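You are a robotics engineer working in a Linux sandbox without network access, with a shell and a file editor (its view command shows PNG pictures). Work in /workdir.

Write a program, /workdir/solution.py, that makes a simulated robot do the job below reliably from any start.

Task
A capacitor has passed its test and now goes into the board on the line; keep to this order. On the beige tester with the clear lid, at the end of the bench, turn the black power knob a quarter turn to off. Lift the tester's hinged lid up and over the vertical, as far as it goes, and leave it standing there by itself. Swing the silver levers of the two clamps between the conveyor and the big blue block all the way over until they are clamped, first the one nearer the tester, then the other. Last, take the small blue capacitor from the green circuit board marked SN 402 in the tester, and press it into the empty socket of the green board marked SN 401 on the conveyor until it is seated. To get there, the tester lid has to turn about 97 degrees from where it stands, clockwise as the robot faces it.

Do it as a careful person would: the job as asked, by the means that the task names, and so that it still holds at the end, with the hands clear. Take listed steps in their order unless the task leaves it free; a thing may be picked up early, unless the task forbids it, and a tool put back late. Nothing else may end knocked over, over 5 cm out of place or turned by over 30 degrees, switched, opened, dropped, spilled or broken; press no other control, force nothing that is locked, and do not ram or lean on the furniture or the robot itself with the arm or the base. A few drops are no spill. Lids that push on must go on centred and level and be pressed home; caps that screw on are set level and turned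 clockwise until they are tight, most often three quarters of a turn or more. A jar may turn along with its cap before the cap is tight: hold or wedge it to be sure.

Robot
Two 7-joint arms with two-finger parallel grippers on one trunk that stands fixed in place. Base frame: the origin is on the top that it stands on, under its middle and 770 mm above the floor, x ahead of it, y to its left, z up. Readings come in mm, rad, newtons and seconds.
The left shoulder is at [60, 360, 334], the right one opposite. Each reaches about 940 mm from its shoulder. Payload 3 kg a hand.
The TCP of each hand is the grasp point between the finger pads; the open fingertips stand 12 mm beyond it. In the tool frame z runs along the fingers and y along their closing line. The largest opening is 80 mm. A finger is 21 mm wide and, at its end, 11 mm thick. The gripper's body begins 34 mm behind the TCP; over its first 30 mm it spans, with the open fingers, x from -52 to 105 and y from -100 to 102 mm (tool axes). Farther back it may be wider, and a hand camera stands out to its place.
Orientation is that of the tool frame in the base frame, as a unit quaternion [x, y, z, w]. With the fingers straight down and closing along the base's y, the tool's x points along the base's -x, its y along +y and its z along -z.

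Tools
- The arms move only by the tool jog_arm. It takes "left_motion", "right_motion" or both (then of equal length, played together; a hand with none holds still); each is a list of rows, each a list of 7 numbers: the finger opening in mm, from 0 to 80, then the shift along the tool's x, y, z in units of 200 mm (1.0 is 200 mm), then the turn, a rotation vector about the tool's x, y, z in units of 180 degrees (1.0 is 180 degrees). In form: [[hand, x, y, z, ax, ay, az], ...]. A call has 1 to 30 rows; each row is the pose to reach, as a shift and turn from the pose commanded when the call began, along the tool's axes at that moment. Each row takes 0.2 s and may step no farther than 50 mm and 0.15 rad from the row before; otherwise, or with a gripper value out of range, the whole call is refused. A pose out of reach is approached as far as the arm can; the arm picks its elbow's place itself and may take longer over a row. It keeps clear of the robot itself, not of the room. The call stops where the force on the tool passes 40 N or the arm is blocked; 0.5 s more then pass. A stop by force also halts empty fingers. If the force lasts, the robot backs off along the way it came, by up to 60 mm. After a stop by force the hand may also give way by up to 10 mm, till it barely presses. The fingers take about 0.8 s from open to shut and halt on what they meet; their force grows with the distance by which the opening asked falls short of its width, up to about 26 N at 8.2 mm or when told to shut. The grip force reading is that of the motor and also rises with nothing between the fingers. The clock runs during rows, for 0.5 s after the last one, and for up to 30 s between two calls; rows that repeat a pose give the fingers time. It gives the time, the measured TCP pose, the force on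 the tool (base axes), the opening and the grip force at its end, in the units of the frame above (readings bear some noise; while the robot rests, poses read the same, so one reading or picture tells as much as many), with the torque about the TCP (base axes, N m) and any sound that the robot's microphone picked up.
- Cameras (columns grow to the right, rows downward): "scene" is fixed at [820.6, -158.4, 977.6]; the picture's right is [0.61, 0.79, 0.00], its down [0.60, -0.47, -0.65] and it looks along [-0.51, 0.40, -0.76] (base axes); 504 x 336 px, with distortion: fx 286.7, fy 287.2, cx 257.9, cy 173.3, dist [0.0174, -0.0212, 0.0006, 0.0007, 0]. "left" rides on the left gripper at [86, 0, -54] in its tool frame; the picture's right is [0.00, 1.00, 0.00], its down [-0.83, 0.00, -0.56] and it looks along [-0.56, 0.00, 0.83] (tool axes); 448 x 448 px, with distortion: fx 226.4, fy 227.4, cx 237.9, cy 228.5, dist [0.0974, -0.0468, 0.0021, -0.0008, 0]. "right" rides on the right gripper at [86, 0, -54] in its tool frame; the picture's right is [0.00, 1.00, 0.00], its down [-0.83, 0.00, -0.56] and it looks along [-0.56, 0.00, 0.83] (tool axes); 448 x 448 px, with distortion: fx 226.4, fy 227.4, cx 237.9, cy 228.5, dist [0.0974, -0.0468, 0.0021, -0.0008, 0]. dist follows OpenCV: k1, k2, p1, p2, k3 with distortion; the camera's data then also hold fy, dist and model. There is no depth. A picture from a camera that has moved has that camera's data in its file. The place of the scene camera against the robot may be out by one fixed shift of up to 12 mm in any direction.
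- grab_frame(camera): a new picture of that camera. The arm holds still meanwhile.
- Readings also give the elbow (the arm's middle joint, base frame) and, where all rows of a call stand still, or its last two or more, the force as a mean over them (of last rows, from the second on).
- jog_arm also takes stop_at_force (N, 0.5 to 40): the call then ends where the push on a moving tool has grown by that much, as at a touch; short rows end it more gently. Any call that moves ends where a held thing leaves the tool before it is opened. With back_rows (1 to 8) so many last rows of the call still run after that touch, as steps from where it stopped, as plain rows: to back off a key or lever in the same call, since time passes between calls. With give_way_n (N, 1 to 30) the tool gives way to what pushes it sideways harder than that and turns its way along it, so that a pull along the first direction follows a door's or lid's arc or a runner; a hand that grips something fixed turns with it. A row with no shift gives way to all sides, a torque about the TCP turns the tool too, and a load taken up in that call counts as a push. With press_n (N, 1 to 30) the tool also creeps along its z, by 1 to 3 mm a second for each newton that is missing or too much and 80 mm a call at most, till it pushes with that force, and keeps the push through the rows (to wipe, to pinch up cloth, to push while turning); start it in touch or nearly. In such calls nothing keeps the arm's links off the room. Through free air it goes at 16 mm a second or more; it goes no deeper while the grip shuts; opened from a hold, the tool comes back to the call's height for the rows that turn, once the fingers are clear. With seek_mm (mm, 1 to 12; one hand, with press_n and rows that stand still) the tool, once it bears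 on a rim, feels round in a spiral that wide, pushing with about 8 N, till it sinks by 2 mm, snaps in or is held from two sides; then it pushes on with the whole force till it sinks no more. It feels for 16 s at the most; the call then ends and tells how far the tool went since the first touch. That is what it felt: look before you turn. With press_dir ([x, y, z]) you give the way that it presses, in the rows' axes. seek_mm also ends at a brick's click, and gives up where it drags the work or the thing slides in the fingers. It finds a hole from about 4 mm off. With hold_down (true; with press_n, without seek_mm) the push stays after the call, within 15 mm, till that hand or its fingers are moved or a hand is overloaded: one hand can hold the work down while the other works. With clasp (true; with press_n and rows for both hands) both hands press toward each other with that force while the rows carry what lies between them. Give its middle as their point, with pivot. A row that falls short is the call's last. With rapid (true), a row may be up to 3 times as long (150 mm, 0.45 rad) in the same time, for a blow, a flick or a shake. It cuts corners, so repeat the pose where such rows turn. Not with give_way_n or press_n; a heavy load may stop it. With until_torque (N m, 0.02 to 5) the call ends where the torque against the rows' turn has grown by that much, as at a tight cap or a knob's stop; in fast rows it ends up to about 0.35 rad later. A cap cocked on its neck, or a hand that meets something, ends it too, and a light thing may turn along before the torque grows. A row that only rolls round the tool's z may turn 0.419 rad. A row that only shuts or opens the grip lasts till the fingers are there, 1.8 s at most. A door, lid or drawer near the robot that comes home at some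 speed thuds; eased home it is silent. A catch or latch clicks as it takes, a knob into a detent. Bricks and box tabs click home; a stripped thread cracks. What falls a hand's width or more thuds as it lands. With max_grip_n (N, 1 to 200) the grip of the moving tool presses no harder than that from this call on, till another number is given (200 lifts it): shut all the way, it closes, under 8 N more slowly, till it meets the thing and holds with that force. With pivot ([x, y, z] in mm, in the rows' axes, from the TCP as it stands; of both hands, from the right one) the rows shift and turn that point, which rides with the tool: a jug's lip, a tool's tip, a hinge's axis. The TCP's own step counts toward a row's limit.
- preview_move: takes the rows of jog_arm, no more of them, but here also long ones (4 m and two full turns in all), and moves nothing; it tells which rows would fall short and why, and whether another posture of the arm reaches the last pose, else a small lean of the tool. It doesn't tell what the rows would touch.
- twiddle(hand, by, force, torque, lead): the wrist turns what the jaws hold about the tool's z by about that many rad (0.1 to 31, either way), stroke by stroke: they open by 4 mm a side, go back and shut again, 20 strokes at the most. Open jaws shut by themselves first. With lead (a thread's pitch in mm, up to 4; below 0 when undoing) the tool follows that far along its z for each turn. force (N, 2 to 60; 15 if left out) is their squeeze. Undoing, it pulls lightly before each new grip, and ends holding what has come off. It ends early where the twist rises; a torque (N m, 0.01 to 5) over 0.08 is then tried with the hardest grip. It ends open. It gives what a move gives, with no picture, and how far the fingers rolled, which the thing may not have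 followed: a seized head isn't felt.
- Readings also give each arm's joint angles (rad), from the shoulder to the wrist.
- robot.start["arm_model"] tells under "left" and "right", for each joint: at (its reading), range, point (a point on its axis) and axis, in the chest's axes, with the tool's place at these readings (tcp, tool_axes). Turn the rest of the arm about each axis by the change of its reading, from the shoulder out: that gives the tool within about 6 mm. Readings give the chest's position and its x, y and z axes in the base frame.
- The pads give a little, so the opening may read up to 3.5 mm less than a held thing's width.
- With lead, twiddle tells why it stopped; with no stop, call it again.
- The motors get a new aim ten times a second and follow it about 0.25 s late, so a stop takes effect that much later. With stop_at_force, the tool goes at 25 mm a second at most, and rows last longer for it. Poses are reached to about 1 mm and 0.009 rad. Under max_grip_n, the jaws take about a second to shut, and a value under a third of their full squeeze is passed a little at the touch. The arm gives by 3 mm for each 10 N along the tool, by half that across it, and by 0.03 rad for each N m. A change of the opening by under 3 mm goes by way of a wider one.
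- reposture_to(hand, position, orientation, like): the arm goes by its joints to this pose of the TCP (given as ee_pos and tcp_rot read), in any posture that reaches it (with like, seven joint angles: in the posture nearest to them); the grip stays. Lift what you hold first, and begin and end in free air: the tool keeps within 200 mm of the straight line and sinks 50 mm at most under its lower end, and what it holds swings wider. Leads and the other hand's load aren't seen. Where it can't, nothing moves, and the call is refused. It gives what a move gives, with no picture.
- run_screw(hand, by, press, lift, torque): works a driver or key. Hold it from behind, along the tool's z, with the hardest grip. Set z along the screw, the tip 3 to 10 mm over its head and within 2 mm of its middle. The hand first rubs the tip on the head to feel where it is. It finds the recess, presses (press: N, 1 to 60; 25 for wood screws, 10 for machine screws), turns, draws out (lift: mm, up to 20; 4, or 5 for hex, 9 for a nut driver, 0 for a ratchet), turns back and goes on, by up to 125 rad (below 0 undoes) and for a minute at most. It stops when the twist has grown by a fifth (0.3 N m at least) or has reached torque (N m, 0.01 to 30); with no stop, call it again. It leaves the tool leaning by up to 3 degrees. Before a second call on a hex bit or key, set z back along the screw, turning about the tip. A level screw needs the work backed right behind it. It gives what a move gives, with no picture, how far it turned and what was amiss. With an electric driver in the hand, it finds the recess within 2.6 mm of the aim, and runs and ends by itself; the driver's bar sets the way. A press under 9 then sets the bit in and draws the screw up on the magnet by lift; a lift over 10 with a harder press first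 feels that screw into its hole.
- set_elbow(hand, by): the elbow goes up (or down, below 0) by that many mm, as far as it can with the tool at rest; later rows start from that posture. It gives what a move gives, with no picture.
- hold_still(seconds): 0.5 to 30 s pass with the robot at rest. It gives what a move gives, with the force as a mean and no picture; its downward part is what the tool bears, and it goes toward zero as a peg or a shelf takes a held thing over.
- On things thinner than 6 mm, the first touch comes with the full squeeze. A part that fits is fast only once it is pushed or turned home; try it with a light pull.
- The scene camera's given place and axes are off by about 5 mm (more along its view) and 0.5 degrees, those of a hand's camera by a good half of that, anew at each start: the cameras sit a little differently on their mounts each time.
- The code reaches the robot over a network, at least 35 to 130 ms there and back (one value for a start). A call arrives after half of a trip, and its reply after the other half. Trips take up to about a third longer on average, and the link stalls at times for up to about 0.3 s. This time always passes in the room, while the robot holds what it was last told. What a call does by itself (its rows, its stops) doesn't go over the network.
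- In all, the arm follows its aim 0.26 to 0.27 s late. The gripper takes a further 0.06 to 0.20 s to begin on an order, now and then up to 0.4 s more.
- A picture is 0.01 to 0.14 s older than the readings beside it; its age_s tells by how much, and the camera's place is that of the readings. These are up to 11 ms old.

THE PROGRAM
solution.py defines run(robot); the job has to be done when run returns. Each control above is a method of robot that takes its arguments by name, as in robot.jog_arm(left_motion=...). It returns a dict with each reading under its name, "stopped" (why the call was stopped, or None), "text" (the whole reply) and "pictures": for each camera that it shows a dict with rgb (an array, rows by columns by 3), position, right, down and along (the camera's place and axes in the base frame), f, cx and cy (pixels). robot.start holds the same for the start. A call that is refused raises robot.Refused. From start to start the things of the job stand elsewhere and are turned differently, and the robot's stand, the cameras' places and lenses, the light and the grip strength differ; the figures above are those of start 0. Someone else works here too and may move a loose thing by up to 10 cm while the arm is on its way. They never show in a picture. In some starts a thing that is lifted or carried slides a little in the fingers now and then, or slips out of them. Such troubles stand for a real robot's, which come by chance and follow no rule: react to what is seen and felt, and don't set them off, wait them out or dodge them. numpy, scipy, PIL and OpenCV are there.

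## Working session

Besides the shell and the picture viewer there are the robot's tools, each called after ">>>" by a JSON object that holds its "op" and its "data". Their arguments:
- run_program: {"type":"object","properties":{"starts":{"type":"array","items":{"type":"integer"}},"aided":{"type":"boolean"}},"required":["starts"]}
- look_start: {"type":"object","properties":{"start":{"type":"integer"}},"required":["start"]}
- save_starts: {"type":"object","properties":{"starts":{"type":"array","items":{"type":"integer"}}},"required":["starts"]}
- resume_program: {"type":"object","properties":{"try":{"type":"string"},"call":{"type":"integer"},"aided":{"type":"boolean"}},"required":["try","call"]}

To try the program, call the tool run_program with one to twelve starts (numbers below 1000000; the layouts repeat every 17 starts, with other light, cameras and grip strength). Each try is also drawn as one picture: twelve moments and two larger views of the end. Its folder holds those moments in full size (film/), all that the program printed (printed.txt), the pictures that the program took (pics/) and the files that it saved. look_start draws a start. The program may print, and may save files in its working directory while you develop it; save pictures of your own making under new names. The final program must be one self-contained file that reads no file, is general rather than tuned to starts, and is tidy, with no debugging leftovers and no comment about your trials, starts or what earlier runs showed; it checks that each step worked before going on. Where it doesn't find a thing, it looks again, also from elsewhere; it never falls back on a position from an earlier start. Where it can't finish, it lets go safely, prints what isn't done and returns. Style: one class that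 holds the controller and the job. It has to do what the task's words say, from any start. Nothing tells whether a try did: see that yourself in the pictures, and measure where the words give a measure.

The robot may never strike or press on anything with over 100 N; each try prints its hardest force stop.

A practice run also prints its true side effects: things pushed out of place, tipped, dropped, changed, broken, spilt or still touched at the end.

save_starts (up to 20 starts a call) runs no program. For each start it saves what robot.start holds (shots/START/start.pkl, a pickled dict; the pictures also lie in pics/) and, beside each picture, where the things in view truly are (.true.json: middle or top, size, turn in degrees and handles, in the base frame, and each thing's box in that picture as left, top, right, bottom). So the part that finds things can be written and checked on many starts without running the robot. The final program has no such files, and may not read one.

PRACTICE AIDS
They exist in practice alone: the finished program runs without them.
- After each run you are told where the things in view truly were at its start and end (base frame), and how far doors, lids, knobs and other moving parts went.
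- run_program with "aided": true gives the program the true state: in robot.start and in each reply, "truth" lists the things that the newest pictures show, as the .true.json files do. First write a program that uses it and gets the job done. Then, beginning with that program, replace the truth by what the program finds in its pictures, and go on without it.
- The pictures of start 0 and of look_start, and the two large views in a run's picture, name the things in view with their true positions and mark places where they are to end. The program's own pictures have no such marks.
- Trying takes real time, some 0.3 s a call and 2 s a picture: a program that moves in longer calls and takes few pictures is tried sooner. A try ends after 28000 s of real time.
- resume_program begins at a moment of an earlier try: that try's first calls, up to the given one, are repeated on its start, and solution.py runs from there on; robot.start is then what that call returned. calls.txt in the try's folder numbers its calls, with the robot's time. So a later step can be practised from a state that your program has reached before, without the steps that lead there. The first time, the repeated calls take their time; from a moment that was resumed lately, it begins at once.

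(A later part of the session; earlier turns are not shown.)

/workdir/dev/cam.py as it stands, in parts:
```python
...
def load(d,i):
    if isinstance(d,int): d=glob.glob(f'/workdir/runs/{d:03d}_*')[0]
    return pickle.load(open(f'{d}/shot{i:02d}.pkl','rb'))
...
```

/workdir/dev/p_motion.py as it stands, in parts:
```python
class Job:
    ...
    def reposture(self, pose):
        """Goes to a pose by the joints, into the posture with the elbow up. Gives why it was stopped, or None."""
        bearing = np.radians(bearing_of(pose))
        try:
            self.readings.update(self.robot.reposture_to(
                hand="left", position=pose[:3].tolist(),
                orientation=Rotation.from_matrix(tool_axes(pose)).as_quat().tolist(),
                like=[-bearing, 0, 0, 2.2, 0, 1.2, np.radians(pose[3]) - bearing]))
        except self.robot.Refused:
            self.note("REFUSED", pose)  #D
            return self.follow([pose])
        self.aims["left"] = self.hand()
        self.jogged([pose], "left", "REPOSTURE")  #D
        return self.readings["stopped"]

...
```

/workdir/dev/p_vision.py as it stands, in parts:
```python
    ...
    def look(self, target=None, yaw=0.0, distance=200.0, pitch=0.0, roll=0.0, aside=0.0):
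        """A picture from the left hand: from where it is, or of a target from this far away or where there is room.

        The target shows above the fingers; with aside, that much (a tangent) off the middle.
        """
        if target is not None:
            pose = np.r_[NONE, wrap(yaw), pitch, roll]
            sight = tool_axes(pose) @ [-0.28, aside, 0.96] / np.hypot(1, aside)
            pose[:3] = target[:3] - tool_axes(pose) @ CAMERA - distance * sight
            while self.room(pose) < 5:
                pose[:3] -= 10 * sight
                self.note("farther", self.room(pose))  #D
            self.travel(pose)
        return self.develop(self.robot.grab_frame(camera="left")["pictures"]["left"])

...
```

>>> {"op": "run_program", "data": {"starts": [1062,2047,3100,4211,5333,6480,7519,8642,9777,10901,21012,32123]}}

```text
start 1062: the program ran to its end; ended at 230 s after 124 calls; force stops 0; side effects: none; picture: runs/038_start1062/film.png
truly, at the start (base frame, mm): tester power switch middle [-5.0, 800.0, 70.0], turned to 90.0 degrees (shut 0.0, open 90.0); tester lid middle [150.0, 710.0, 94.0], turned to -0.0 degrees (shut 0.0, open 100.0); left swing clamp middle [614.0, 151.0, 199.0], turned to 0.0 degrees (shut 0.0, open 58.0); right swing clamp middle [614.0, 23.0, 198.0], turned to 0.0 degrees (shut 0.0, open 58.0); blue capacitor middle [-16.0, 710.0, 73.0], turned -90.0 degrees; board SN 401 socket top [524.0, 74.0, 157.0], turned -90.0 degrees; circuit board middle [524.0, 74.0, 159.0], turned -90.0 degrees; board carrier middle [524.0, 74.0, 156.0], turned -90.0 degrees; circuit board middle [-16.0, 710.0, 64.0], turned -90.0 degrees; test button middle [-2.0, 615.0, 65.0], slid to -0.0 (shut 0.0, open 3.0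); board tester plug middle [288.0, 980.0, 95.0], turned -90.0 degrees
truly, at the end (base frame, mm): tester power switch middle [-5.0, 800.0, 70.0], turned to -0.0 degrees (shut 0.0, open 90.0); tester lid middle [276.0, 710.0, 152.0], turned to 100.0 degrees (shut 0.0, open 100.0); left swing clamp middle [594.0, 137.0, 199.0], turned to 58.0 degrees (shut 0.0, open 58.0); right swing clamp middle [594.0, 9.0, 198.0], turned to 58.0 degrees (shut 0.0, open 58.0); blue capacitor middle [524.0, 73.0, 168.0], turned -90.0 degrees; board SN 401 socket top [524.0, 73.0, 157.0], turned -90.0 degrees; left clamp piston middle [568.0, 142.0, 169.0], slid to 1.6 (shut 0.0, open 4.0); circuit board middle [524.0, 73.0, 159.0], turned -90.0 degrees; right clamp piston middle [568.0, 15.0, 169.0], slid to 1.6 (shut 0.0, open 4.0); board carrier middle [524.0, 73.0, 156.0], turned -90.0 degrees; board carrier middle [524.0, -426.0, 156.0], turned -90.0 degrees; small pin header middle [625.0, -358.0, 165.0], turned -115.0 degrees; small pin header middle [628.0, -382.0, 165.0], turned -68.0 degrees; small pin header middle [631.0, -406.0, 165.0], turned -71.0 degrees; small pin header middle [625.0, -430.0, 165.0], turned -74.0 degrees; small pin header middle [654.0, -362.0, 165.0], turned -77.0 degrees
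truly, parts that move: tester power switch turns from 0 (shut) to 90 (open) degrees: 90 at the start, -0 to 90 on the way, -0 at the end; tester lid turns from 0 (shut) to 100 (open) degrees: -0 at the start, -0 to 100 on the way, 100 at the end; left swing clamp turns from 0 (shut) to 58 (open) degrees: 0 at the start, 0 to 58 on the way, 58 at the end; right swing clamp turns from 0 (shut) to 58 (open) degrees: 0 at the start, 0 to 58 on the way, 58 at the end; test button slides from 0 (shut) to 3 (open) mm: -0 at the start, -0 to -0 on the way, -0 at the end; left socket contact slides from 0 (shut) to 2 (open) mm: -0 at the start, -0 to 0.5 on the way, 0.5 at the end; left clamp piston slides from 0 (shut) to 4 (open) mm: -0 at the start, -0 to 1.6 on the way, 1.6 at the end; right socket contact slides from 0 (shut) to 2 (open) mm: -0 at the start, -0 to 0.5 on the way, 0.5 at the end
The job is done.

start 2047: the program ran to its end; ended at 263 s after 141 calls; force stops 0; side effects: none; picture: runs/038_start2047/film.png
truly, at the start (base frame, mm): tester power switch middle [-5.0, 800.0, 70.0], turned to 90.0 degrees (shut 0.0, open 90.0); tester lid middle [150.0, 710.0, 94.0], turned to -0.0 degrees (shut 0.0, open 100.0); left swing clamp middle [614.0, 151.0, 199.0], turned to 0.0 degrees (shut 0.0, open 58.0); right swing clamp middle [614.0, 23.0, 198.0], turned to 0.0 degrees (shut 0.0, open 58.0); blue capacitor middle [23.0, 710.0, 73.0], turned -90.0 degrees; board SN 401 socket top [524.0, 74.0, 157.0], turned -90.0 degrees; circuit board middle [524.0, 74.0, 159.0], turned -90.0 degrees; board carrier middle [524.0, 74.0, 156.0], turned -90.0 degrees; circuit board middle [23.0, 710.0, 64.0], turned -90.0 degrees; test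 button middle [-2.0, 615.0, 65.0], slid to -0.0 (shut 0.0, open 3.0); board tester plug middle [288.0, 980.0, 95.0], turned -90.0 degrees; board tester cord middle [157.0, 936.0, 10.0]
truly, at the end (base frame, mm): tester power switch middle [-5.0, 800.0, 70.0], turned to 0.0 degrees (shut 0.0, open 90.0); tester lid middle [276.0, 710.0, 152.0], turned to 100.0 degrees (shut 0.0, open 100.0); left swing clamp middle [594.0, 137.0, 199.0], turned to 58.0 degrees (shut 0.0, open 58.0); right swing clamp middle [594.0, 9.0, 198.0], turned to 58.0 degrees (shut 0.0, open 58.0); blue capacitor middle [523.0, 73.0, 168.0], turned -90.0 degrees; board SN 401 socket top [523.0, 73.0, 157.0], turned -90.0 degrees; left clamp piston middle [568.0, 142.0, 169.0], slid to 1.6 (shut 0.0, open 4.0); circuit board middle [523.0, 73.0, 159.0], turned -90.0 degrees; right clamp piston middle [568.0, 15.0, 169.0], slid to 1.6 (shut 0.0, open 4.0); board carrier middle [524.0, 73.0, 156.0], turned -90.0 degrees; board carrier middle [524.0, -426.0, 156.0], turned -90.0 degrees; small pin header middle [625.0, -358.0, 165.0], turned -115.0 degrees; small pin header middle [628.0, -382.0, 165.0], turned -68.0 degrees; small pin header middle [631.0, -406.0, 165.0], turned -71.0 degrees; small pin header middle [625.0, -430.0, 165.0], turned -74.0 degrees; small pin header middle [654.0, -362.0, 165.0], turned -77.0 degrees
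truly, parts that move: tester power switch turns from 0 (shut) to 90 (open) degrees: 90 at the start, -0 to 90 on the way, 0 at the end; tester lid turns from 0 (shut) to 100 (open) degrees: -0 at the start, -0 to 100 on the way, 100 at the end; left swing clamp turns from 0 (shut) to 58 (open) degrees: 0 at the start, 0 to 58 on the way, 58 at the end; right swing clamp turns from 0 (shut) to 58 (open) degrees: 0 at the start, 0 to 58 on the way, 58 at the end; test button slides from 0 (shut) to 3 (open) mm: -0 at the start, -0 to -0 on the way, -0 at the end; lamp switch turns from 0 (shut) to 90 (open) degrees: 0 at the start, 0 to 0 on the way, 0 at the end; left socket contact slides from 0 (shut) to 2 (open) mm: -0 at the start, -0 to 0.5 on the way, 0.4 at the end; left clamp piston slides from 0 (shut) to 4 (open) mm: -0 at the start, -0 to 1.6 on the way, 1.6 at the end
The job is done.

start 3100: the program ran to its end; ended at 218 s after 114 calls; force stops 0; side effects: none; picture: runs/038_start3100/film.png
truly, at the start (base frame, mm): tester power switch middle [-5.0, 800.0, 70.0], turned to 90.0 degrees (shut 0.0, open 90.0); tester lid middle [150.0, 710.0, 94.0], turned to -0.0 degrees (shut 0.0, open 100.0); left swing clamp middle [614.0, 151.0, 199.0], turned to 0.0 degrees (shut 0.0, open 58.0); right swing clamp middle [614.0, 23.0, 198.0], turned to 0.0 degrees (shut 0.0, open 58.0); blue capacitor middle [-15.0, 710.0, 73.0], turned -90.0 degrees; board SN 401 socket top [524.0, 74.0, 157.0], turned -90.0 degrees; circuit board middle [524.0, 74.0, 159.0], turned -90.0 degrees; board carrier middle [524.0, 74.0, 156.0], turned -90.0 degrees; circuit board middle [-15.0, 710.0, 64.0], turned -90.0 degrees; test button middle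 [-2.0, 615.0, 65.0], slid to -0.0 (shut 0.0, open 3.0); board tester plug middle [288.0, 980.0, 95.0], turned -90.0 degrees; board tester cord middle [157.0, 936.0, 10.0]
truly, at the end (base frame, mm): tester power switch middle [-5.0, 800.0, 70.0], turned to 0.0 degrees (shut 0.0, open 90.0); tester lid middle [276.0, 710.0, 152.0], turned to 100.0 degrees (shut 0.0, open 100.0); left swing clamp middle [594.0, 137.0, 199.0], turned to 58.0 degrees (shut 0.0, open 58.0); right swing clamp middle [594.0, 9.0, 198.0], turned to 58.0 degrees (shut 0.0, open 58.0); blue capacitor middle [522.0, 73.0, 168.0], turned -90.0 degrees; board SN 401 socket top [523.0, 73.0, 157.0], turned -90.0 degrees; left clamp piston middle [568.0, 142.0, 169.0], slid to 1.6 (shut 0.0, open 4.0); left socket contact middle [524.0, 99.0, 159.0], slid to 0.5 (shut 0.0, open 2.0); circuit board middle [523.0, 73.0, 159.0], turned -90.0 degrees; board carrier middle [524.0, 73.0, 156.0], turned -90.0 degrees; right clamp piston middle [568.0, 15.0, 169.0], slid to 1.6 (shut 0.0, open 4.0); board carrier middle [524.0, -426.0, 156.0], turned -90.0 degrees; small pin header middle [625.0, -358.0, 165.0], turned -115.0 degrees; small pin header middle [628.0, -382.0, 165.0], turned -68.0 degrees; small pin header middle [631.0, -406.0, 165.0], turned -71.0 degrees; small pin header middle [625.0, -430.0, 165.0], turned -74.0 degrees
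truly, parts that move: tester power switch turns from 0 (shut) to 90 (open) degrees: 90 at the start, -0 to 90 on the way, 0 at the end; tester lid turns from 0 (shut) to 100 (open) degrees: -0 at the start, -0 to 100 on the way, 100 at the end; left swing clamp turns from 0 (shut) to 58 (open) degrees: 0 at the start, 0 to 58 on the way, 58 at the end; right swing clamp turns from 0 (shut) to 58 (open) degrees: 0 at the start, 0 to 58 on the way, 58 at the end; test button slides from 0 (shut) to 3 (open) mm: -0 at the start, -0 to -0 on the way, -0 at the end; left socket contact slides from 0 (shut) to 2 (open) mm: -0 at the start, -0 to 0.5 on the way, 0.5 at the end; left clamp piston slides from 0 (shut) to 4 (open) mm: -0 at the start, -0 to 1.6 on the way, 1.6 at the end; right socket contact slides from 0 (shut) to 2 (open) mm: -0 at the start, -0 to 0.5 on the way, 0.5 at the end
The job is done.

start 4211: the program ran to its end; ended at 222 s after 114 calls; force stops 0; side effects: none; picture: runs/038_start4211/film.png
truly, at the start (base frame, mm): tester power switch middle [45.0, 800.0, 70.0], turned to 90.0 degrees (shut 0.0, open 90.0); tester lid middle [200.0, 710.0, 94.0], turned to -0.0 degrees (shut 0.0, open 100.0); left swing clamp middle [664.0, 151.0, 199.0], turned to 0.0 degrees (shut 0.0, open 58.0); right swing clamp middle [664.0, 23.0, 198.0], turned to 0.0 degrees (shut 0.0, open 58.0); blue capacitor middle [67.0, 710.0, 73.0], turned -90.0 degrees; board SN 401 socket top [574.0, 74.0, 157.0], turned -90.0 degrees; circuit board middle [574.0, 74.0, 159.0], turned -90.0 degrees; board carrier middle [574.0, 74.0, 156.0], turned -90.0 degrees; circuit board middle [67.0, 710.0, 64.0], turned -90.0 degrees; test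 button middle [48.0, 615.0, 65.0], slid to -0.0 (shut 0.0, open 3.0)
truly, at the end (base frame, mm): tester power switch middle [45.0, 800.0, 70.0], turned to 0.0 degrees (shut 0.0, open 90.0); tester lid middle [326.0, 710.0, 152.0], turned to 100.0 degrees (shut 0.0, open 100.0); left swing clamp middle [644.0, 137.0, 199.0], turned to 58.0 degrees (shut 0.0, open 58.0); right swing clamp middle [644.0, 9.0, 198.0], turned to 58.0 degrees (shut 0.0, open 58.0); blue capacitor middle [573.0, 74.0, 168.0], turned -91.0 degrees; board SN 401 socket top [574.0, 74.0, 157.0], turned -91.0 degrees; left clamp piston middle [618.0, 142.0, 169.0], slid to 1.6 (shut 0.0, open 4.0); circuit board middle [574.0, 74.0, 159.0], turned -91.0 degrees; board carrier middle [574.0, 73.0, 156.0], turned -90.0 degrees; right clamp piston middle [618.0, 15.0, 169.0], slid to 1.6 (shut 0.0, open 4.0); board carrier middle [574.0, -426.0, 156.0], turned -90.0 degrees; small pin header middle [675.0, -358.0, 165.0], turned -115.0 degrees; small pin header middle [678.0, -382.0, 165.0], turned -68.0 degrees; small pin header middle [675.0, -430.0, 165.0], turned -74.0 degrees; small pin header middle [681.0, -406.0, 165.0], turned -71.0 degrees; lamp switch middle [330.0, -495.0, 65.0], turned to 0.0 degrees (shut 0.0, open 90.0)
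truly, parts that move: tester power switch turns from 0 (shut) to 90 (open) degrees: 90 at the start, 0 to 90 on the way, 0 at the end; tester lid turns from 0 (shut) to 100 (open) degrees: -0 at the start, -0 to 100 on the way, 100 at the end; left swing clamp turns from 0 (shut) to 58 (open) degrees: 0 at the start, 0 to 58 on the way, 58 at the end; right swing clamp turns from 0 (shut) to 58 (open) degrees: 0 at the start, 0 to 58 on the way, 58 at the end; test button slides from 0 (shut) to 3 (open) mm: -0 at the start, -0 to -0 on the way, -0 at the end; lamp switch turns from 0 (shut) to 90 (open) degrees: 0 at the start, 0 to 0 on the way, 0 at the end; main switch turns from 0 (shut) to 90 (open) degrees: 90 at the start, 90 to 90 on the way, 90 at the end; left socket contact slides from 0 (shut) to 2 (open) mm: -0 at the start, -0 to 0.5 on the way, 0.4 at the end
The job is done.

start 5333: the program ran to its end; ended at 220 s after 117 calls; force stops 0; side effects: none; picture: runs/038_start5333/film.png
truly, at the start (base frame, mm): tester power switch middle [45.0, 800.0, 70.0], turned to 90.0 degrees (shut 0.0, open 90.0); tester lid middle [200.0, 710.0, 94.0], turned to -0.0 degrees (shut 0.0, open 100.0); left swing clamp middle [664.0, 151.0, 199.0], turned to 0.0 degrees (shut 0.0, open 58.0); right swing clamp middle [664.0, 23.0, 198.0], turned to 0.0 degrees (shut 0.0, open 58.0); blue capacitor middle [67.0, 710.0, 73.0], turned -90.0 degrees; board SN 401 socket top [574.0, 74.0, 157.0], turned -90.0 degrees; circuit board middle [574.0, 74.0, 159.0], turned -90.0 degrees; board carrier middle [574.0, 74.0, 156.0], turned -90.0 degrees; circuit board middle [67.0, 710.0, 64.0], turned -90.0 degrees; test button middle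 [48.0, 615.0, 65.0], slid to -0.0 (shut 0.0, open 3.0)
truly, at the end (base frame, mm): tester power switch middle [45.0, 800.0, 70.0], turned to 0.0 degrees (shut 0.0, open 90.0); tester lid middle [326.0, 710.0, 152.0], turned to 100.0 degrees (shut 0.0, open 100.0); left swing clamp middle [644.0, 137.0, 199.0], turned to 58.0 degrees (shut 0.0, open 58.0); right swing clamp middle [644.0, 9.0, 198.0], turned to 58.0 degrees (shut 0.0, open 58.0); blue capacitor middle [573.0, 73.0, 168.0], turned -89.0 degrees; board SN 401 socket top [574.0, 73.0, 157.0], turned -89.0 degrees; left clamp piston middle [618.0, 142.0, 169.0], slid to 1.6 (shut 0.0, open 4.0); circuit board middle [574.0, 73.0, 159.0], turned -89.0 degrees; board carrier middle [574.0, 73.0, 156.0], turned -90.0 degrees; right clamp piston middle [618.0, 15.0, 169.0], slid to 1.6 (shut 0.0, open 4.0); board carrier middle [574.0, -426.0, 156.0], turned -90.0 degrees; small pin header middle [675.0, -358.0, 165.0], turned -115.0 degrees; small pin header middle [678.0, -382.0, 165.0], turned -68.0 degrees; small pin header middle [675.0, -430.0, 165.0], turned -74.0 degrees; small pin header middle [681.0, -406.0, 165.0], turned -71.0 degrees; lamp switch middle [330.0, -495.0, 65.0], turned to 0.0 degrees (shut 0.0, open 90.0)
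truly, parts that move: tester power switch turns from 0 (shut) to 90 (open) degrees: 90 at the start, -0 to 90 on the way, 0 at the end; tester lid turns from 0 (shut) to 100 (open) degrees: -0 at the start, -0 to 100 on the way, 100 at the end; left swing clamp turns from 0 (shut) to 58 (open) degrees: 0 at the start, 0 to 58 on the way, 58 at the end; right swing clamp turns from 0 (shut) to 58 (open) degrees: 0 at the start, 0 to 58 on the way, 58 at the end; test button slides from 0 (shut) to 3 (open) mm: -0 at the start, -0 to -0 on the way, -0 at the end; lamp switch turns from 0 (shut) to 90 (open) degrees: 0 at the start, 0 to 0 on the way, 0 at the end; main switch turns from 0 (shut) to 90 (open) degrees: 90 at the start, 90 to 90 on the way, 90 at the end; left socket contact slides from 0 (shut) to 2 (open) mm: -0 at the start, -0 to 0.5 on the way, 0.5 at the end
The job is done.

start 6480: the program ran to its end; ended at 216 s after 116 calls; force stops 0; side effects: none; picture: runs/038_start6480/film.png
truly, at the start (base frame, mm): tester power switch middle [-5.0, 800.0, 70.0], turned to 90.0 degrees (shut 0.0, open 90.0); tester lid middle [150.0, 710.0, 94.0], turned to -0.0 degrees (shut 0.0, open 100.0); left swing clamp middle [614.0, 151.0, 199.0], turned to 0.0 degrees (shut 0.0, open 58.0); right swing clamp middle [614.0, 23.0, 198.0], turned to 0.0 degrees (shut 0.0, open 58.0); blue capacitor middle [19.0, 710.0, 73.0], turned -90.0 degrees; board SN 401 socket top [524.0, 74.0, 157.0], turned -90.0 degrees; circuit board middle [524.0, 74.0, 159.0], turned -90.0 degrees; board carrier middle [524.0, 74.0, 156.0], turned -90.0 degrees; circuit board middle [19.0, 710.0, 64.0], turned -90.0 degrees; test button middle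 [-2.0, 615.0, 65.0], slid to -0.0 (shut 0.0, open 3.0)
truly, at the end (base frame, mm): tester power switch middle [-5.0, 800.0, 70.0], turned to 0.0 degrees (shut 0.0, open 90.0); tester lid middle [276.0, 710.0, 152.0], turned to 100.0 degrees (shut 0.0, open 100.0); left swing clamp middle [594.0, 137.0, 199.0], turned to 58.0 degrees (shut 0.0, open 58.0); right swing clamp middle [594.0, 9.0, 198.0], turned to 58.0 degrees (shut 0.0, open 58.0); blue capacitor middle [523.0, 74.0, 168.0], turned -90.0 degrees; board SN 401 socket top [524.0, 74.0, 157.0], turned -90.0 degrees; left clamp piston middle [568.0, 142.0, 169.0], slid to 1.6 (shut 0.0, open 4.0); circuit board middle [524.0, 74.0, 159.0], turned -90.0 degrees; board carrier middle [524.0, 73.0, 156.0], turned -90.0 degrees; right clamp piston middle [568.0, 15.0, 169.0], slid to 1.6 (shut 0.0, open 4.0); board carrier middle [524.0, -426.0, 156.0], turned -90.0 degrees; small pin header middle [625.0, -358.0, 165.0], turned -115.0 degrees; small pin header middle [628.0, -382.0, 165.0], turned -68.0 degrees; small pin header middle [631.0, -406.0, 165.0], turned -71.0 degrees; small pin header middle [625.0, -430.0, 165.0], turned -74.0 degrees; small pin header middle [654.0, -362.0, 165.0], turned -77.0 degrees
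truly, parts that move: tester power switch turns from 0 (shut) to 90 (open) degrees: 90 at the start, -0 to 90 on the way, 0 at the end; tester lid turns from 0 (shut) to 100 (open) degrees: -0 at the start, -0 to 100 on the way, 100 at the end; left swing clamp turns from 0 (shut) to 58 (open) degrees: 0 at the start, 0 to 58 on the way, 58 at the end; right swing clamp turns from 0 (shut) to 58 (open) degrees: 0 at the start, 0 to 58 on the way, 58 at the end; test button slides from 0 (shut) to 3 (open) mm: -0 at the start, -0 to -0 on the way, -0 at the end; left socket contact slides from 0 (shut) to 2 (open) mm: -0 at the start, -0 to 0.5 on the way, 0.5 at the end; left clamp piston slides from 0 (shut) to 4 (open) mm: -0 at the start, -0 to 1.6 on the way, 1.6 at the end; right socket contact slides from 0 (shut) to 2 (open) mm: -0 at the start, -0 to 0.6 on the way, 0.5 at the end
The job is done.

start 7519: the program ran to its end; ended at 243 s after 123 calls; force stops 0; side effects: none; picture: runs/038_start7519/film.png
truly, at the start (base frame, mm): tester power switch middle [45.0, 750.0, 70.0], turned to 90.0 degrees (shut 0.0, open 90.0); tester lid middle [200.0, 660.0, 94.0], turned to -0.0 degrees (shut 0.0, open 100.0); left swing clamp middle [664.0, 101.0, 199.0], turned to 0.0 degrees (shut 0.0, open 58.0); right swing clamp middle [664.0, -27.0, 198.0], turned to 0.0 degrees (shut 0.0, open 58.0); blue capacitor middle [42.0, 660.0, 73.0], turned -90.0 degrees; board SN 401 socket top [574.0, 24.0, 157.0], turned -90.0 degrees; circuit board middle [574.0, 24.0, 159.0], turned -90.0 degrees; board carrier middle [574.0, 24.0, 156.0], turned -90.0 degrees; circuit board middle [42.0, 660.0, 64.0], turned -90.0 degrees; test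 button middle [48.0, 565.0, 65.0], slid to -0.0 (shut 0.0, open 3.0); board tester plug middle [338.0, 930.0, 95.0], turned -90.0 degrees
truly, at the end (base frame, mm): tester power switch middle [45.0, 750.0, 70.0], turned to -0.0 degrees (shut 0.0, open 90.0); tester lid middle [326.0, 660.0, 152.0], turned to 100.0 degrees (shut 0.0, open 100.0); left swing clamp middle [644.0, 87.0, 199.0], turned to 58.0 degrees (shut 0.0, open 58.0); right swing clamp middle [644.0, -41.0, 198.0], turned to 58.0 degrees (shut 0.0, open 58.0); blue capacitor middle [575.0, 24.0, 168.0], turned -90.0 degrees; board SN 401 socket top [575.0, 24.0, 157.0], turned -90.0 degrees; left clamp piston middle [618.0, 92.0, 169.0], slid to 1.6 (shut 0.0, open 4.0); circuit board middle [575.0, 24.0, 159.0], turned -90.0 degrees; right clamp piston middle [618.0, -35.0, 169.0], slid to 1.6 (shut 0.0, open 4.0); board carrier middle [574.0, 23.0, 156.0], turned -90.0 degrees; board carrier middle [574.0, -476.0, 156.0], turned -90.0 degrees; small pin header middle [675.0, -408.0, 165.0], turned -115.0 degrees; small pin header middle [678.0, -432.0, 165.0], turned -68.0 degrees; small pin header middle [681.0, -456.0, 165.0], turned -71.0 degrees; small pin header middle [675.0, -480.0, 165.0], turned -74.0 degrees; small pin header middle [704.0, -412.0, 165.0], turned -77.0 degrees
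truly, parts that move: tester power switch turns from 0 (shut) to 90 (open) degrees: 90 at the start, -0 to 90 on the way, -0 at the end; tester lid turns from 0 (shut) to 100 (open) degrees: -0 at the start, -0 to 100 on the way, 100 at the end; left swing clamp turns from 0 (shut) to 58 (open) degrees: 0 at the start, 0 to 58 on the way, 58 at the end; right swing clamp turns from 0 (shut) to 58 (open) degrees: 0 at the start, 0 to 58 on the way, 58 at the end; test button slides from 0 (shut) to 3 (open) mm: -0 at the start, -0 to -0 on the way, -0 at the end; lamp switch turns from 0 (shut) to 90 (open) degrees: 0 at the start, 0 to 0 on the way, 0 at the end; left socket contact slides from 0 (shut) to 2 (open) mm: -0 at the start, -0 to 0.5 on the way, 0.5 at the end; left clamp piston slides from 0 (shut) to 4 (open) mm: -0 at the start, -0 to 1.6 on the way, 1.6 at the end
The job is done.

start 8642: the program ran to its end; ended at 213 s after 112 calls; force stops 0; side effects: none; picture: runs/038_start8642/film.png
truly, at the start (base frame, mm): tester power switch middle [-5.0, 800.0, 70.0], turned to 90.0 degrees (shut 0.0, open 90.0); tester lid middle [150.0, 710.0, 94.0], turned to -0.0 degrees (shut 0.0, open 100.0); left swing clamp middle [614.0, 151.0, 199.0], turned to 0.0 degrees (shut 0.0, open 58.0); right swing clamp middle [614.0, 23.0, 198.0], turned to 0.0 degrees (shut 0.0, open 58.0); blue capacitor middle [-15.0, 710.0, 73.0], turned -90.0 degrees; board SN 401 socket top [524.0, 74.0, 157.0], turned -90.0 degrees; circuit board middle [524.0, 74.0, 159.0], turned -90.0 degrees; board carrier middle [524.0, 74.0, 156.0], turned -90.0 degrees; circuit board middle [-15.0, 710.0, 64.0], turned -90.0 degrees; test button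 middle [-2.0, 615.0, 65.0], slid to -0.0 (shut 0.0, open 3.0)
truly, at the end (base frame, mm): tester power switch middle [-5.0, 800.0, 70.0], turned to -0.0 degrees (shut 0.0, open 90.0); tester lid middle [276.0, 710.0, 152.0], turned to 100.0 degrees (shut 0.0, open 100.0); left swing clamp middle [594.0, 137.0, 199.0], turned to 58.0 degrees (shut 0.0, open 58.0); right swing clamp middle [594.0, 9.0, 198.0], turned to 58.0 degrees (shut 0.0, open 58.0); blue capacitor middle [524.0, 73.0, 168.0], turned -90.0 degrees; board SN 401 socket top [524.0, 73.0, 157.0], turned -90.0 degrees; left clamp piston middle [568.0, 142.0, 169.0], slid to 1.6 (shut 0.0, open 4.0); circuit board middle [524.0, 73.0, 159.0], turned -90.0 degrees; right clamp piston middle [568.0, 15.0, 169.0], slid to 1.6 (shut 0.0, open 4.0); board carrier middle [524.0, 73.0, 156.0], turned -90.0 degrees; board carrier middle [524.0, -426.0, 156.0], turned -90.0 degrees; small pin header middle [625.0, -358.0, 165.0], turned -115.0 degrees; small pin header middle [628.0, -382.0, 165.0], turned -68.0 degrees; small pin header middle [631.0, -406.0, 165.0], turned -71.0 degrees; small pin header middle [625.0, -430.0, 165.0], turned -74.0 degrees; small pin header middle [654.0, -362.0, 165.0], turned -77.0 degrees
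truly, parts that move: tester power switch turns from 0 (shut) to 90 (open) degrees: 90 at the start, -0 to 90 on the way, -0 at the end; tester lid turns from 0 (shut) to 100 (open) degrees: -0 at the start, -0 to 100 on the way, 100 at the end; left swing clamp turns from 0 (shut) to 58 (open) degrees: 0 at the start, 0 to 58 on the way, 58 at the end; right swing clamp turns from 0 (shut) to 58 (open) degrees: 0 at the start, 0 to 58 on the way, 58 at the end; test button slides from 0 (shut) to 3 (open) mm: -0 at the start, -0 to -0 on the way, -0 at the end; left socket contact slides from 0 (shut) to 2 (open) mm: -0 at the start, -0 to 0.5 on the way, 0.4 at the end; left clamp piston slides from 0 (shut) to 4 (open) mm: -0 at the start, -0 to 1.6 on the way, 1.6 at the end; right socket contact slides from 0 (shut) to 2 (open) mm: -0 at the start, -0 to 0.5 on the way, 0.5 at the end
The job is done.

start 9777: the program ran to its end; ended at 237 s after 125 calls; force stops 0; side effects: none; picture: runs/038_start9777/film.png
truly, at the start (base frame, mm): tester power switch middle [45.0, 800.0, 70.0], turned to 90.0 degrees (shut 0.0, open 90.0); tester lid middle [200.0, 710.0, 94.0], turned to -0.0 degrees (shut 0.0, open 100.0); left swing clamp middle [664.0, 151.0, 199.0], turned to 0.0 degrees (shut 0.0, open 58.0); right swing clamp middle [664.0, 23.0, 198.0], turned to 0.0 degrees (shut 0.0, open 58.0); blue capacitor middle [42.0, 710.0, 73.0], turned -90.0 degrees; board SN 401 socket top [574.0, 74.0, 157.0], turned -90.0 degrees; circuit board middle [574.0, 74.0, 159.0], turned -90.0 degrees; board carrier middle [574.0, 74.0, 156.0], turned -90.0 degrees; board carrier middle [574.0, 609.0, 156.0], turned -90.0 degrees
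truly, at the end (base frame, mm): tester power switch middle [45.0, 800.0, 70.0], turned to -0.0 degrees (shut 0.0, open 90.0); tester lid middle [326.0, 710.0, 152.0], turned to 100.0 degrees (shut 0.0, open 100.0); left swing clamp middle [644.0, 137.0, 199.0], turned to 58.0 degrees (shut 0.0, open 58.0); right swing clamp middle [644.0, 9.0, 198.0], turned to 58.0 degrees (shut 0.0, open 58.0); blue capacitor middle [574.0, 73.0, 168.0], turned -90.0 degrees; board SN 401 socket top [575.0, 73.0, 157.0], turned -90.0 degrees; left clamp piston middle [618.0, 142.0, 169.0], slid to 1.6 (shut 0.0, open 4.0); left socket contact middle [575.0, 100.0, 159.0], slid to 0.5 (shut 0.0, open 2.0); circuit board middle [575.0, 73.0, 159.0], turned -90.0 degrees; right clamp piston middle [618.0, 15.0, 169.0], slid to 1.6 (shut 0.0, open 4.0); board carrier middle [574.0, 74.0, 156.0], turned -90.0 degrees; board carrier middle [574.0, -426.0, 156.0], turned -90.0 degrees; small pin header middle [675.0, -358.0, 165.0], turned -115.0 degrees; small pin header middle [678.0, -382.0, 165.0], turned -68.0 degrees; small pin header middle [675.0, -430.0, 165.0], turned -74.0 degrees; small pin header middle [681.0, -406.0, 165.0], turned -71.0 degrees
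truly, parts that move: tester power switch turns from 0 (shut) to 90 (open) degrees: 90 at the start, -0 to 90 on the way, -0 at the end; tester lid turns from 0 (shut) to 100 (open) degrees: -0 at the start, -0 to 100 on the way, 100 at the end; left swing clamp turns from 0 (shut) to 58 (open) degrees: 0 at the start, 0 to 58 on the way, 58 at the end; right swing clamp turns from 0 (shut) to 58 (open) degrees: 0 at the start, 0 to 58 on the way, 58 at the end; test button slides from 0 (shut) to 3 (open) mm: -0 at the start, -0 to -0 on the way, -0 at the end; left socket contact slides from 0 (shut) to 2 (open) mm: -0 at the start, -0 to 0.6 on the way, 0.5 at the end; left clamp piston slides from 0 (shut) to 4 (open) mm: -0 at the start, -0 to 1.6 on the way, 1.6 at the end; right socket contact slides from 0 (shut) to 2 (open) mm: -0 at the start, -0 to 0.5 on the way, 0.5 at the end
The job is done.

start 10901: the program ran to its end; ended at 233 s after 118 calls; force stops 0; side effects: none; picture: runs/038_start10901/film.png
truly, at the start (base frame, mm): tester power switch middle [-5.0, 800.0, 70.0], turned to 90.0 degrees (shut 0.0, open 90.0); tester lid middle [150.0, 710.0, 94.0], turned to -0.0 degrees (shut 0.0, open 100.0); left swing clamp middle [614.0, 151.0, 199.0], turned to 0.0 degrees (shut 0.0, open 58.0); right swing clamp middle [614.0, 23.0, 198.0], turned to 0.0 degrees (shut 0.0, open 58.0); blue capacitor middle [-9.0, 710.0, 74.0], turned -90.0 degrees; board SN 401 socket top [524.0, 74.0, 157.0], turned -90.0 degrees; circuit board middle [524.0, 74.0, 159.0], turned -90.0 degrees; board carrier middle [524.0, 74.0, 156.0], turned -90.0 degrees; board carrier middle [524.0, 609.0, 156.0], turned -90.0 degrees
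truly, at the end (base frame, mm): tester power switch middle [-5.0, 800.0, 70.0], turned to 0.0 degrees (shut 0.0, open 90.0); tester lid middle [276.0, 710.0, 152.0], turned to 100.0 degrees (shut 0.0, open 100.0); left swing clamp middle [594.0, 137.0, 199.0], turned to 58.0 degrees (shut 0.0, open 58.0); right swing clamp middle [594.0, 9.0, 198.0], turned to 58.0 degrees (shut 0.0, open 58.0); blue capacitor middle [525.0, 74.0, 168.0], turned -90.0 degrees; board SN 401 socket top [524.0, 74.0, 157.0], turned -90.0 degrees; left clamp piston middle [568.0, 142.0, 169.0], slid to 1.6 (shut 0.0, open 4.0); left socket contact middle [525.0, 101.0, 159.0], slid to 0.5 (shut 0.0, open 2.0); circuit board middle [524.0, 74.0, 159.0], turned -90.0 degrees; right clamp piston middle [568.0, 15.0, 169.0], slid to 1.6 (shut 0.0, open 4.0); board carrier middle [524.0, 73.0, 156.0], turned -90.0 degrees; board carrier middle [524.0, -426.0, 156.0], turned -90.0 degrees; small pin header middle [625.0, -358.0, 165.0], turned -115.0 degrees; small pin header middle [628.0, -382.0, 165.0], turned -68.0 degrees; small pin header middle [631.0, -406.0, 165.0], turned -71.0 degrees; small pin header middle [625.0, -430.0, 165.0], turned -74.0 degrees
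truly, parts that move: tester power switch turns from 0 (shut) to 90 (open) degrees: 90 at the start, -0 to 90 on the way, 0 at the end; tester lid turns from 0 (shut) to 100 (open) degrees: -0 at the start, -0 to 100 on the way, 100 at the end; left swing clamp turns from 0 (shut) to 58 (open) degrees: 0 at the start, 0 to 58 on the way, 58 at the end; right swing clamp turns from 0 (shut) to 58 (open) degrees: 0 at the start, 0 to 58 on the way, 58 at the end; lamp switch turns from 0 (shut) to 90 (open) degrees: 0 at the start, 0 to 0 on the way, 0 at the end; test button slides from 0 (shut) to 3 (open) mm: -0 at the start, -0 to -0 on the way, -0 at the end; left socket contact slides from 0 (shut) to 2 (open) mm: -0 at the start, -0 to 0.5 on the way, 0.5 at the end; left clamp piston slides from 0 (shut) to 4 (open) mm: -0 at the start, -0 to 1.6 on the way, 1.6 at the end
The job is done.

start 21012: the program ran to its end; ended at 225 s after 117 calls; force stops 0; side effects: none; picture: runs/038_start21012/film.png
truly, at the start (base frame, mm): tester power switch middle [45.0, 800.0, 70.0], turned to 90.0 degrees (shut 0.0, open 90.0); tester lid middle [200.0, 710.0, 94.0], turned to -0.0 degrees (shut 0.0, open 100.0); left swing clamp middle [664.0, 151.0, 199.0], turned to 0.0 degrees (shut 0.0, open 58.0); right swing clamp middle [664.0, 23.0, 198.0], turned to 0.0 degrees (shut 0.0, open 58.0); blue capacitor middle [60.0, 710.0, 73.0], turned -90.0 degrees; board SN 401 socket top [574.0, 74.0, 157.0], turned -90.0 degrees; circuit board middle [574.0, 74.0, 159.0], turned -90.0 degrees; board carrier middle [574.0, 74.0, 156.0], turned -90.0 degrees; circuit board middle [60.0, 710.0, 64.0], turned -90.0 degrees; test button middle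 [48.0, 615.0, 65.0], slid to -0.0 (shut 0.0, open 3.0)
truly, at the end (base frame, mm): tester lid middle [326.0, 710.0, 152.0], turned to 100.0 degrees (shut 0.0, open 100.0); left swing clamp middle [644.0, 137.0, 199.0], turned to 58.0 degrees (shut 0.0, open 58.0); right swing clamp middle [644.0, 9.0, 198.0], turned to 58.0 degrees (shut 0.0, open 58.0); blue capacitor middle [574.0, 73.0, 168.0], turned -90.0 degrees; board SN 401 socket top [575.0, 73.0, 157.0], turned -90.0 degrees; left clamp piston middle [618.0, 142.0, 169.0], slid to 1.6 (shut 0.0, open 4.0); circuit board middle [575.0, 73.0, 159.0], turned -90.0 degrees; right clamp piston middle [618.0, 15.0, 169.0], slid to 1.6 (shut 0.0, open 4.0); board carrier middle [574.0, 74.0, 156.0], turned -90.0 degrees; board carrier middle [574.0, -426.0, 156.0], turned -90.0 degrees; small pin header middle [675.0, -358.0, 165.0], turned -115.0 degrees; small pin header middle [678.0, -382.0, 165.0], turned -68.0 degrees; small pin header middle [675.0, -430.0, 165.0], turned -74.0 degrees; small pin header middle [681.0, -406.0, 165.0], turned -71.0 degrees; lamp switch middle [330.0, -495.0, 65.0], turned to 0.0 degrees (shut 0.0, open 90.0); small pin header middle [704.0, -362.0, 165.0], turned -77.0 degrees
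truly, parts that move: tester power switch turns from 0 (shut) to 90 (open) degrees: 90 at the start, -0 to 90 on the way, 0 at the end; tester lid turns from 0 (shut) to 100 (open) degrees: -0 at the start, -0 to 100 on the way, 100 at the end; left swing clamp turns from 0 (shut) to 58 (open) degrees: 0 at the start, 0 to 58 on the way, 58 at the end; right swing clamp turns from 0 (shut) to 58 (open) degrees: 0 at the start, 0 to 58 on the way, 58 at the end; test button slides from 0 (shut) to 3 (open) mm: -0 at the start, -0 to -0 on the way, -0 at the end; lamp switch turns from 0 (shut) to 90 (open) degrees: 0 at the start, 0 to 0 on the way, 0 at the end; main switch turns from 0 (shut) to 90 (open) degrees: 90 at the start, 90 to 90 on the way, 90 at the end; left socket contact slides from 0 (shut) to 2 (open) mm: -0 at the start, -0 to 0.5 on the way, 0.4 at the end
The job is done.

start 32123: the program ran to its end; ended at 224 s after 120 calls; force stops 0; side effects: none; picture: runs/038_start32123/film.png
truly, at the start (base frame, mm): tester power switch middle [45.0, 800.0, 70.0], turned to 90.0 degrees (shut 0.0, open 90.0); tester lid middle [200.0, 710.0, 94.0], turned to -0.0 degrees (shut 0.0, open 100.0); left swing clamp middle [664.0, 151.0, 199.0], turned to 0.0 degrees (shut 0.0, open 58.0); right swing clamp middle [664.0, 23.0, 198.0], turned to 0.0 degrees (shut 0.0, open 58.0); blue capacitor middle [35.0, 710.0, 73.0], turned -90.0 degrees; board SN 401 socket top [574.0, 74.0, 157.0], turned -90.0 degrees; circuit board middle [574.0, 74.0, 159.0], turned -90.0 degrees; board carrier middle [574.0, 74.0, 156.0], turned -90.0 degrees; circuit board middle [35.0, 710.0, 64.0], turned -90.0 degrees; test button middle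 [48.0, 615.0, 65.0], slid to -0.0 (shut 0.0, open 3.0)
truly, at the end (base frame, mm): tester power switch middle [45.0, 800.0, 70.0], turned to 0.0 degrees (shut 0.0, open 90.0); tester lid middle [326.0, 710.0, 152.0], turned to 100.0 degrees (shut 0.0, open 100.0); left swing clamp middle [644.0, 137.0, 199.0], turned to 58.0 degrees (shut 0.0, open 58.0); right swing clamp middle [644.0, 9.0, 198.0], turned to 58.0 degrees (shut 0.0, open 58.0); blue capacitor middle [573.0, 72.0, 168.0], turned -90.0 degrees; board SN 401 socket top [574.0, 72.0, 157.0], turned -90.0 degrees; left clamp piston middle [618.0, 142.0, 169.0], slid to 1.6 (shut 0.0, open 4.0); circuit board middle [574.0, 72.0, 159.0], turned -90.0 degrees; right clamp piston middle [618.0, 15.0, 169.0], slid to 1.6 (shut 0.0, open 4.0); board carrier middle [574.0, 73.0, 156.0], turned -90.0 degrees; board carrier middle [574.0, -426.0, 156.0], turned -90.0 degrees; small pin header middle [675.0, -358.0, 165.0], turned -115.0 degrees; small pin header middle [678.0, -382.0, 165.0], turned -68.0 degrees; small pin header middle [675.0, -430.0, 165.0], turned -74.0 degrees; small pin header middle [681.0, -406.0, 165.0], turned -71.0 degrees; small pin header middle [704.0, -362.0, 165.0], turned -77.0 degrees
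truly, parts that move: tester power switch turns from 0 (shut) to 90 (open) degrees: 90 at the start, -0 to 90 on the way, 0 at the end; tester lid turns from 0 (shut) to 100 (open) degrees: -0 at the start, -0 to 100 on the way, 100 at the end; left swing clamp turns from 0 (shut) to 58 (open) degrees: 0 at the start, 0 to 58 on the way, 58 at the end; right swing clamp turns from 0 (shut) to 58 (open) degrees: 0 at the start, 0 to 58 on the way, 58 at the end; test button slides from 0 (shut) to 3 (open) mm: -0 at the start, -0 to -0 on the way, -0 at the end; lamp switch turns from 0 (shut) to 90 (open) degrees: 0 at the start, 0 to 0 on the way, 0 at the end; left socket contact slides from 0 (shut) to 2 (open) mm: -0 at the start, -0 to 0.5 on the way, 0.4 at the end; left clamp piston slides from 0 (shut) to 4 (open) mm: -0 at the start, -0 to 1.6 on the way, 1.6 at the end
The job is done.
```

```bash
cd /workdir && cut -d' ' -f1,2,4 runs/038_start2047/calls.txt | sed 's/jog_arm/j/; s/grab_frame/PIC/; s/reposture_to/REP/' | tr '\n' ';'; echo; ls runs/038_start2047 runs/038_start2047/pics | tr '\n' ' '; for r in runs/038_*; do echo -n "$r "; grep -c grab_frame $r/calls.txt; done
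```

```text
1 3.5 j;2 9.0 j;3 9.1 PIC;4 12.2 j;5 12.3 PIC;6 16.2 j;7 16.3 PIC;8 19.4 j;9 19.5 PIC;10 22.5 j;11 24.1 j;12 25.8 j;13 27.0 j;14 32.5 j;15 33.7 j;16 34.7 j;17 36.4 j;18 38.0 j;19 39.7 j;20 39.8 PIC;21 44.7 j;22 46.8 j;23 48.4 j;24 50.1 j;25 51.3 j;26 56.8 j;27 59.8 j;28 61.6 j;29 63.2 j;30 65.1 j;31 65.2 PIC;32 73.2 j;33 75.8 REP;34 77.5 REP;35 79.2 j;36 79.3 PIC;37 87.7 j;38 87.8 PIC;39 95.9 j;40 96.0 PIC;41 99.1 j;42 99.2 PIC;43 102.9 j;44 103.0 PIC;45 106.4 j;46 106.5 PIC;47 113.2 j;48 113.3 PIC;49 116.4 j;50 116.5 PIC;51 120.5 j;52 122.2 j;53 123.9 j;54 125.1 j;55 129.1 j;56 130.2 j;57 131.2 j;58 132.2 j;59 134.1 j;60 135.7 j;61 137.6 j;62 137.7 PIC;63 141.7 j;64 143.3 j;65 145.0 j;66 146.0 j;67 150.1 j;68 151.1 j;69 152.2 j;70 153.2 j;71 155.6 j;72 157.2 j;73 159.0 j;74 159.1 PIC;75 160.7 j;76 164.0 REP;77 166.5 REP;78 168.3 REP;79 170.6 j;80 170.7 PIC;81 173.2 j;82 173.3 PIC;83 176.2 j;84 176.3 PIC;85 178.1 j;86 179.7 j;87 181.4 j;88 183.2 j;89 184.8 j;90 187.2 j;91 189.6 REP;92 192.2 REP;93 194.8 REP;94 196.8 j;95 196.9 PIC;96 199.2 j;97 199.3 PIC;98 201.0 j;99 202.8 j;100 204.5 j;101 205.9 j;102 207.6 j;103 209.0 j;104 211.1 j;105 212.9 j;106 215.4 j;107 215.5 PIC;108 217.8 j;109 217.9 PIC;110 220.4 j;111 220.5 PIC;112 222.3 j;113 223.9 j;114 225.6 j;115 227.4 j;116 229.2 j;117 230.9 j;118 231.0 PIC;119 233.2 j;120 233.3 PIC;121 235.0 j;122 236.1 j;123 237.7 j;124 239.0 j;125 240.6 j;126 240.7 PIC;127 242.4 j;128 244.3 j;129 245.3 j;130 246.8 j;131 248.5 j;132 249.9 j;133 251.7 j;134 253.3 j;135 255.2 j;136 257.7 j;137 257.8 PIC;138 260.1 j;139 260.2 PIC;140 261.2 j;141 263.1 j;
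runs/038_start2047: calls.txt film film.png pics printed.txt solution.py  runs/038_start2047/pics: 000_left.json 000_left.png 000_right.json 000_right.png 000_scene.json 000_scene.png 004_left.json 004_left.png 006_left.json 006_left.png 009_left.json 009_left.png 011_left.json 011_left.png 025_left.json 025_left.png 040_left.json 040_left.png 047_left.json 047_left.png 050_left.json 050_left.png 053_left.json 053_left.png 055_left.json 055_left.png 058_left.json 058_left.png 060_left.json 060_left.png 063_left.json 063_left.png 065_left.json 065_left.png 080_left.json 080_left.png 094_left.json 094_left.png 101_left.json 101_left.png 104_left.json 104_left.png 106_left.json 106_left.png 119_left.json 119_left.png 121_left.json 121_left.png 132_left.json 132_left.png 135_left.json 135_left.png 137_left.json 137_left.png 145_left.json 145_left.png 147_left.json 147_left.png 153_left.json 153_left.png 166_left.json 166_left.png 168_left.json 168_left.png runs/038_start1062 24
runs/038_start10901 24
runs/038_start2047 29
runs/038_start21012 23
runs/038_start3100 24
runs/038_start32123 23
runs/038_start4211 22
runs/038_start5333 23
runs/038_start6480 23
runs/038_start7519 23
runs/038_start8642 23
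runs/038_start9777 24
```

View /workdir/runs/038_start2047/film.png

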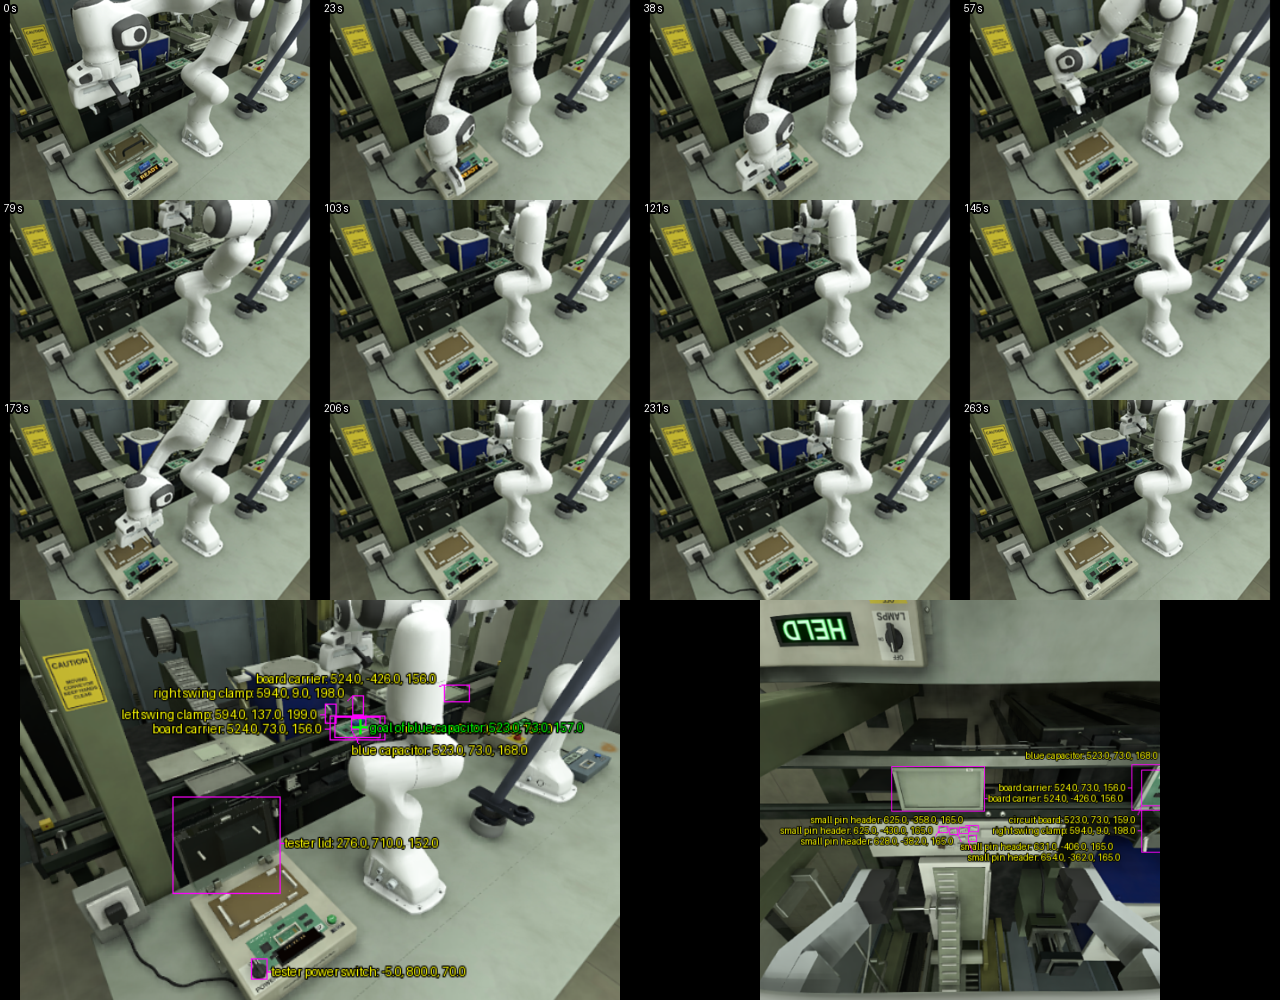

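```bash
cd /workdir && python3 - <<'E'
import cv2,numpy as np,json
d='runs/038_start2047/pics/'
ims=[]
for k in (119,121,132,135,137,145,147,153,166):
    im=cv2.imread(d+f'{k:03d}_left.png'); j=json.load(open(d+f'{k:03d}_left.json'))
    im=cv2.resize(im[90:390,70:400],None,fx=1.4,fy=1.4,interpolation=cv2.INTER_CUBIC)
    cv2.putText(im,str(k),(5,20),0,0.7,(0,255,255),2); ims.append(im); print(k,j.get('position'))
cv2.imwrite('v/s.png',np.vstack([np.hstack(ims[i:i+3]) for i in (0,3,6)]))
E
```

```text
119 [436.9, 73.2, 273.8]
121 [435.8, 74.1, 246.1]
132 [459.4, 48.0, 325.6]
135 [476.9, 101.6, 329.1]
137 [436.6, 74.2, 265.5]
145 [438.7, 72.8, 272.0]
147 [434.6, 74.0, 242.2]
153 [435.0, 73.6, 243.7]
166 [459.3, 50.3, 324.2]
```

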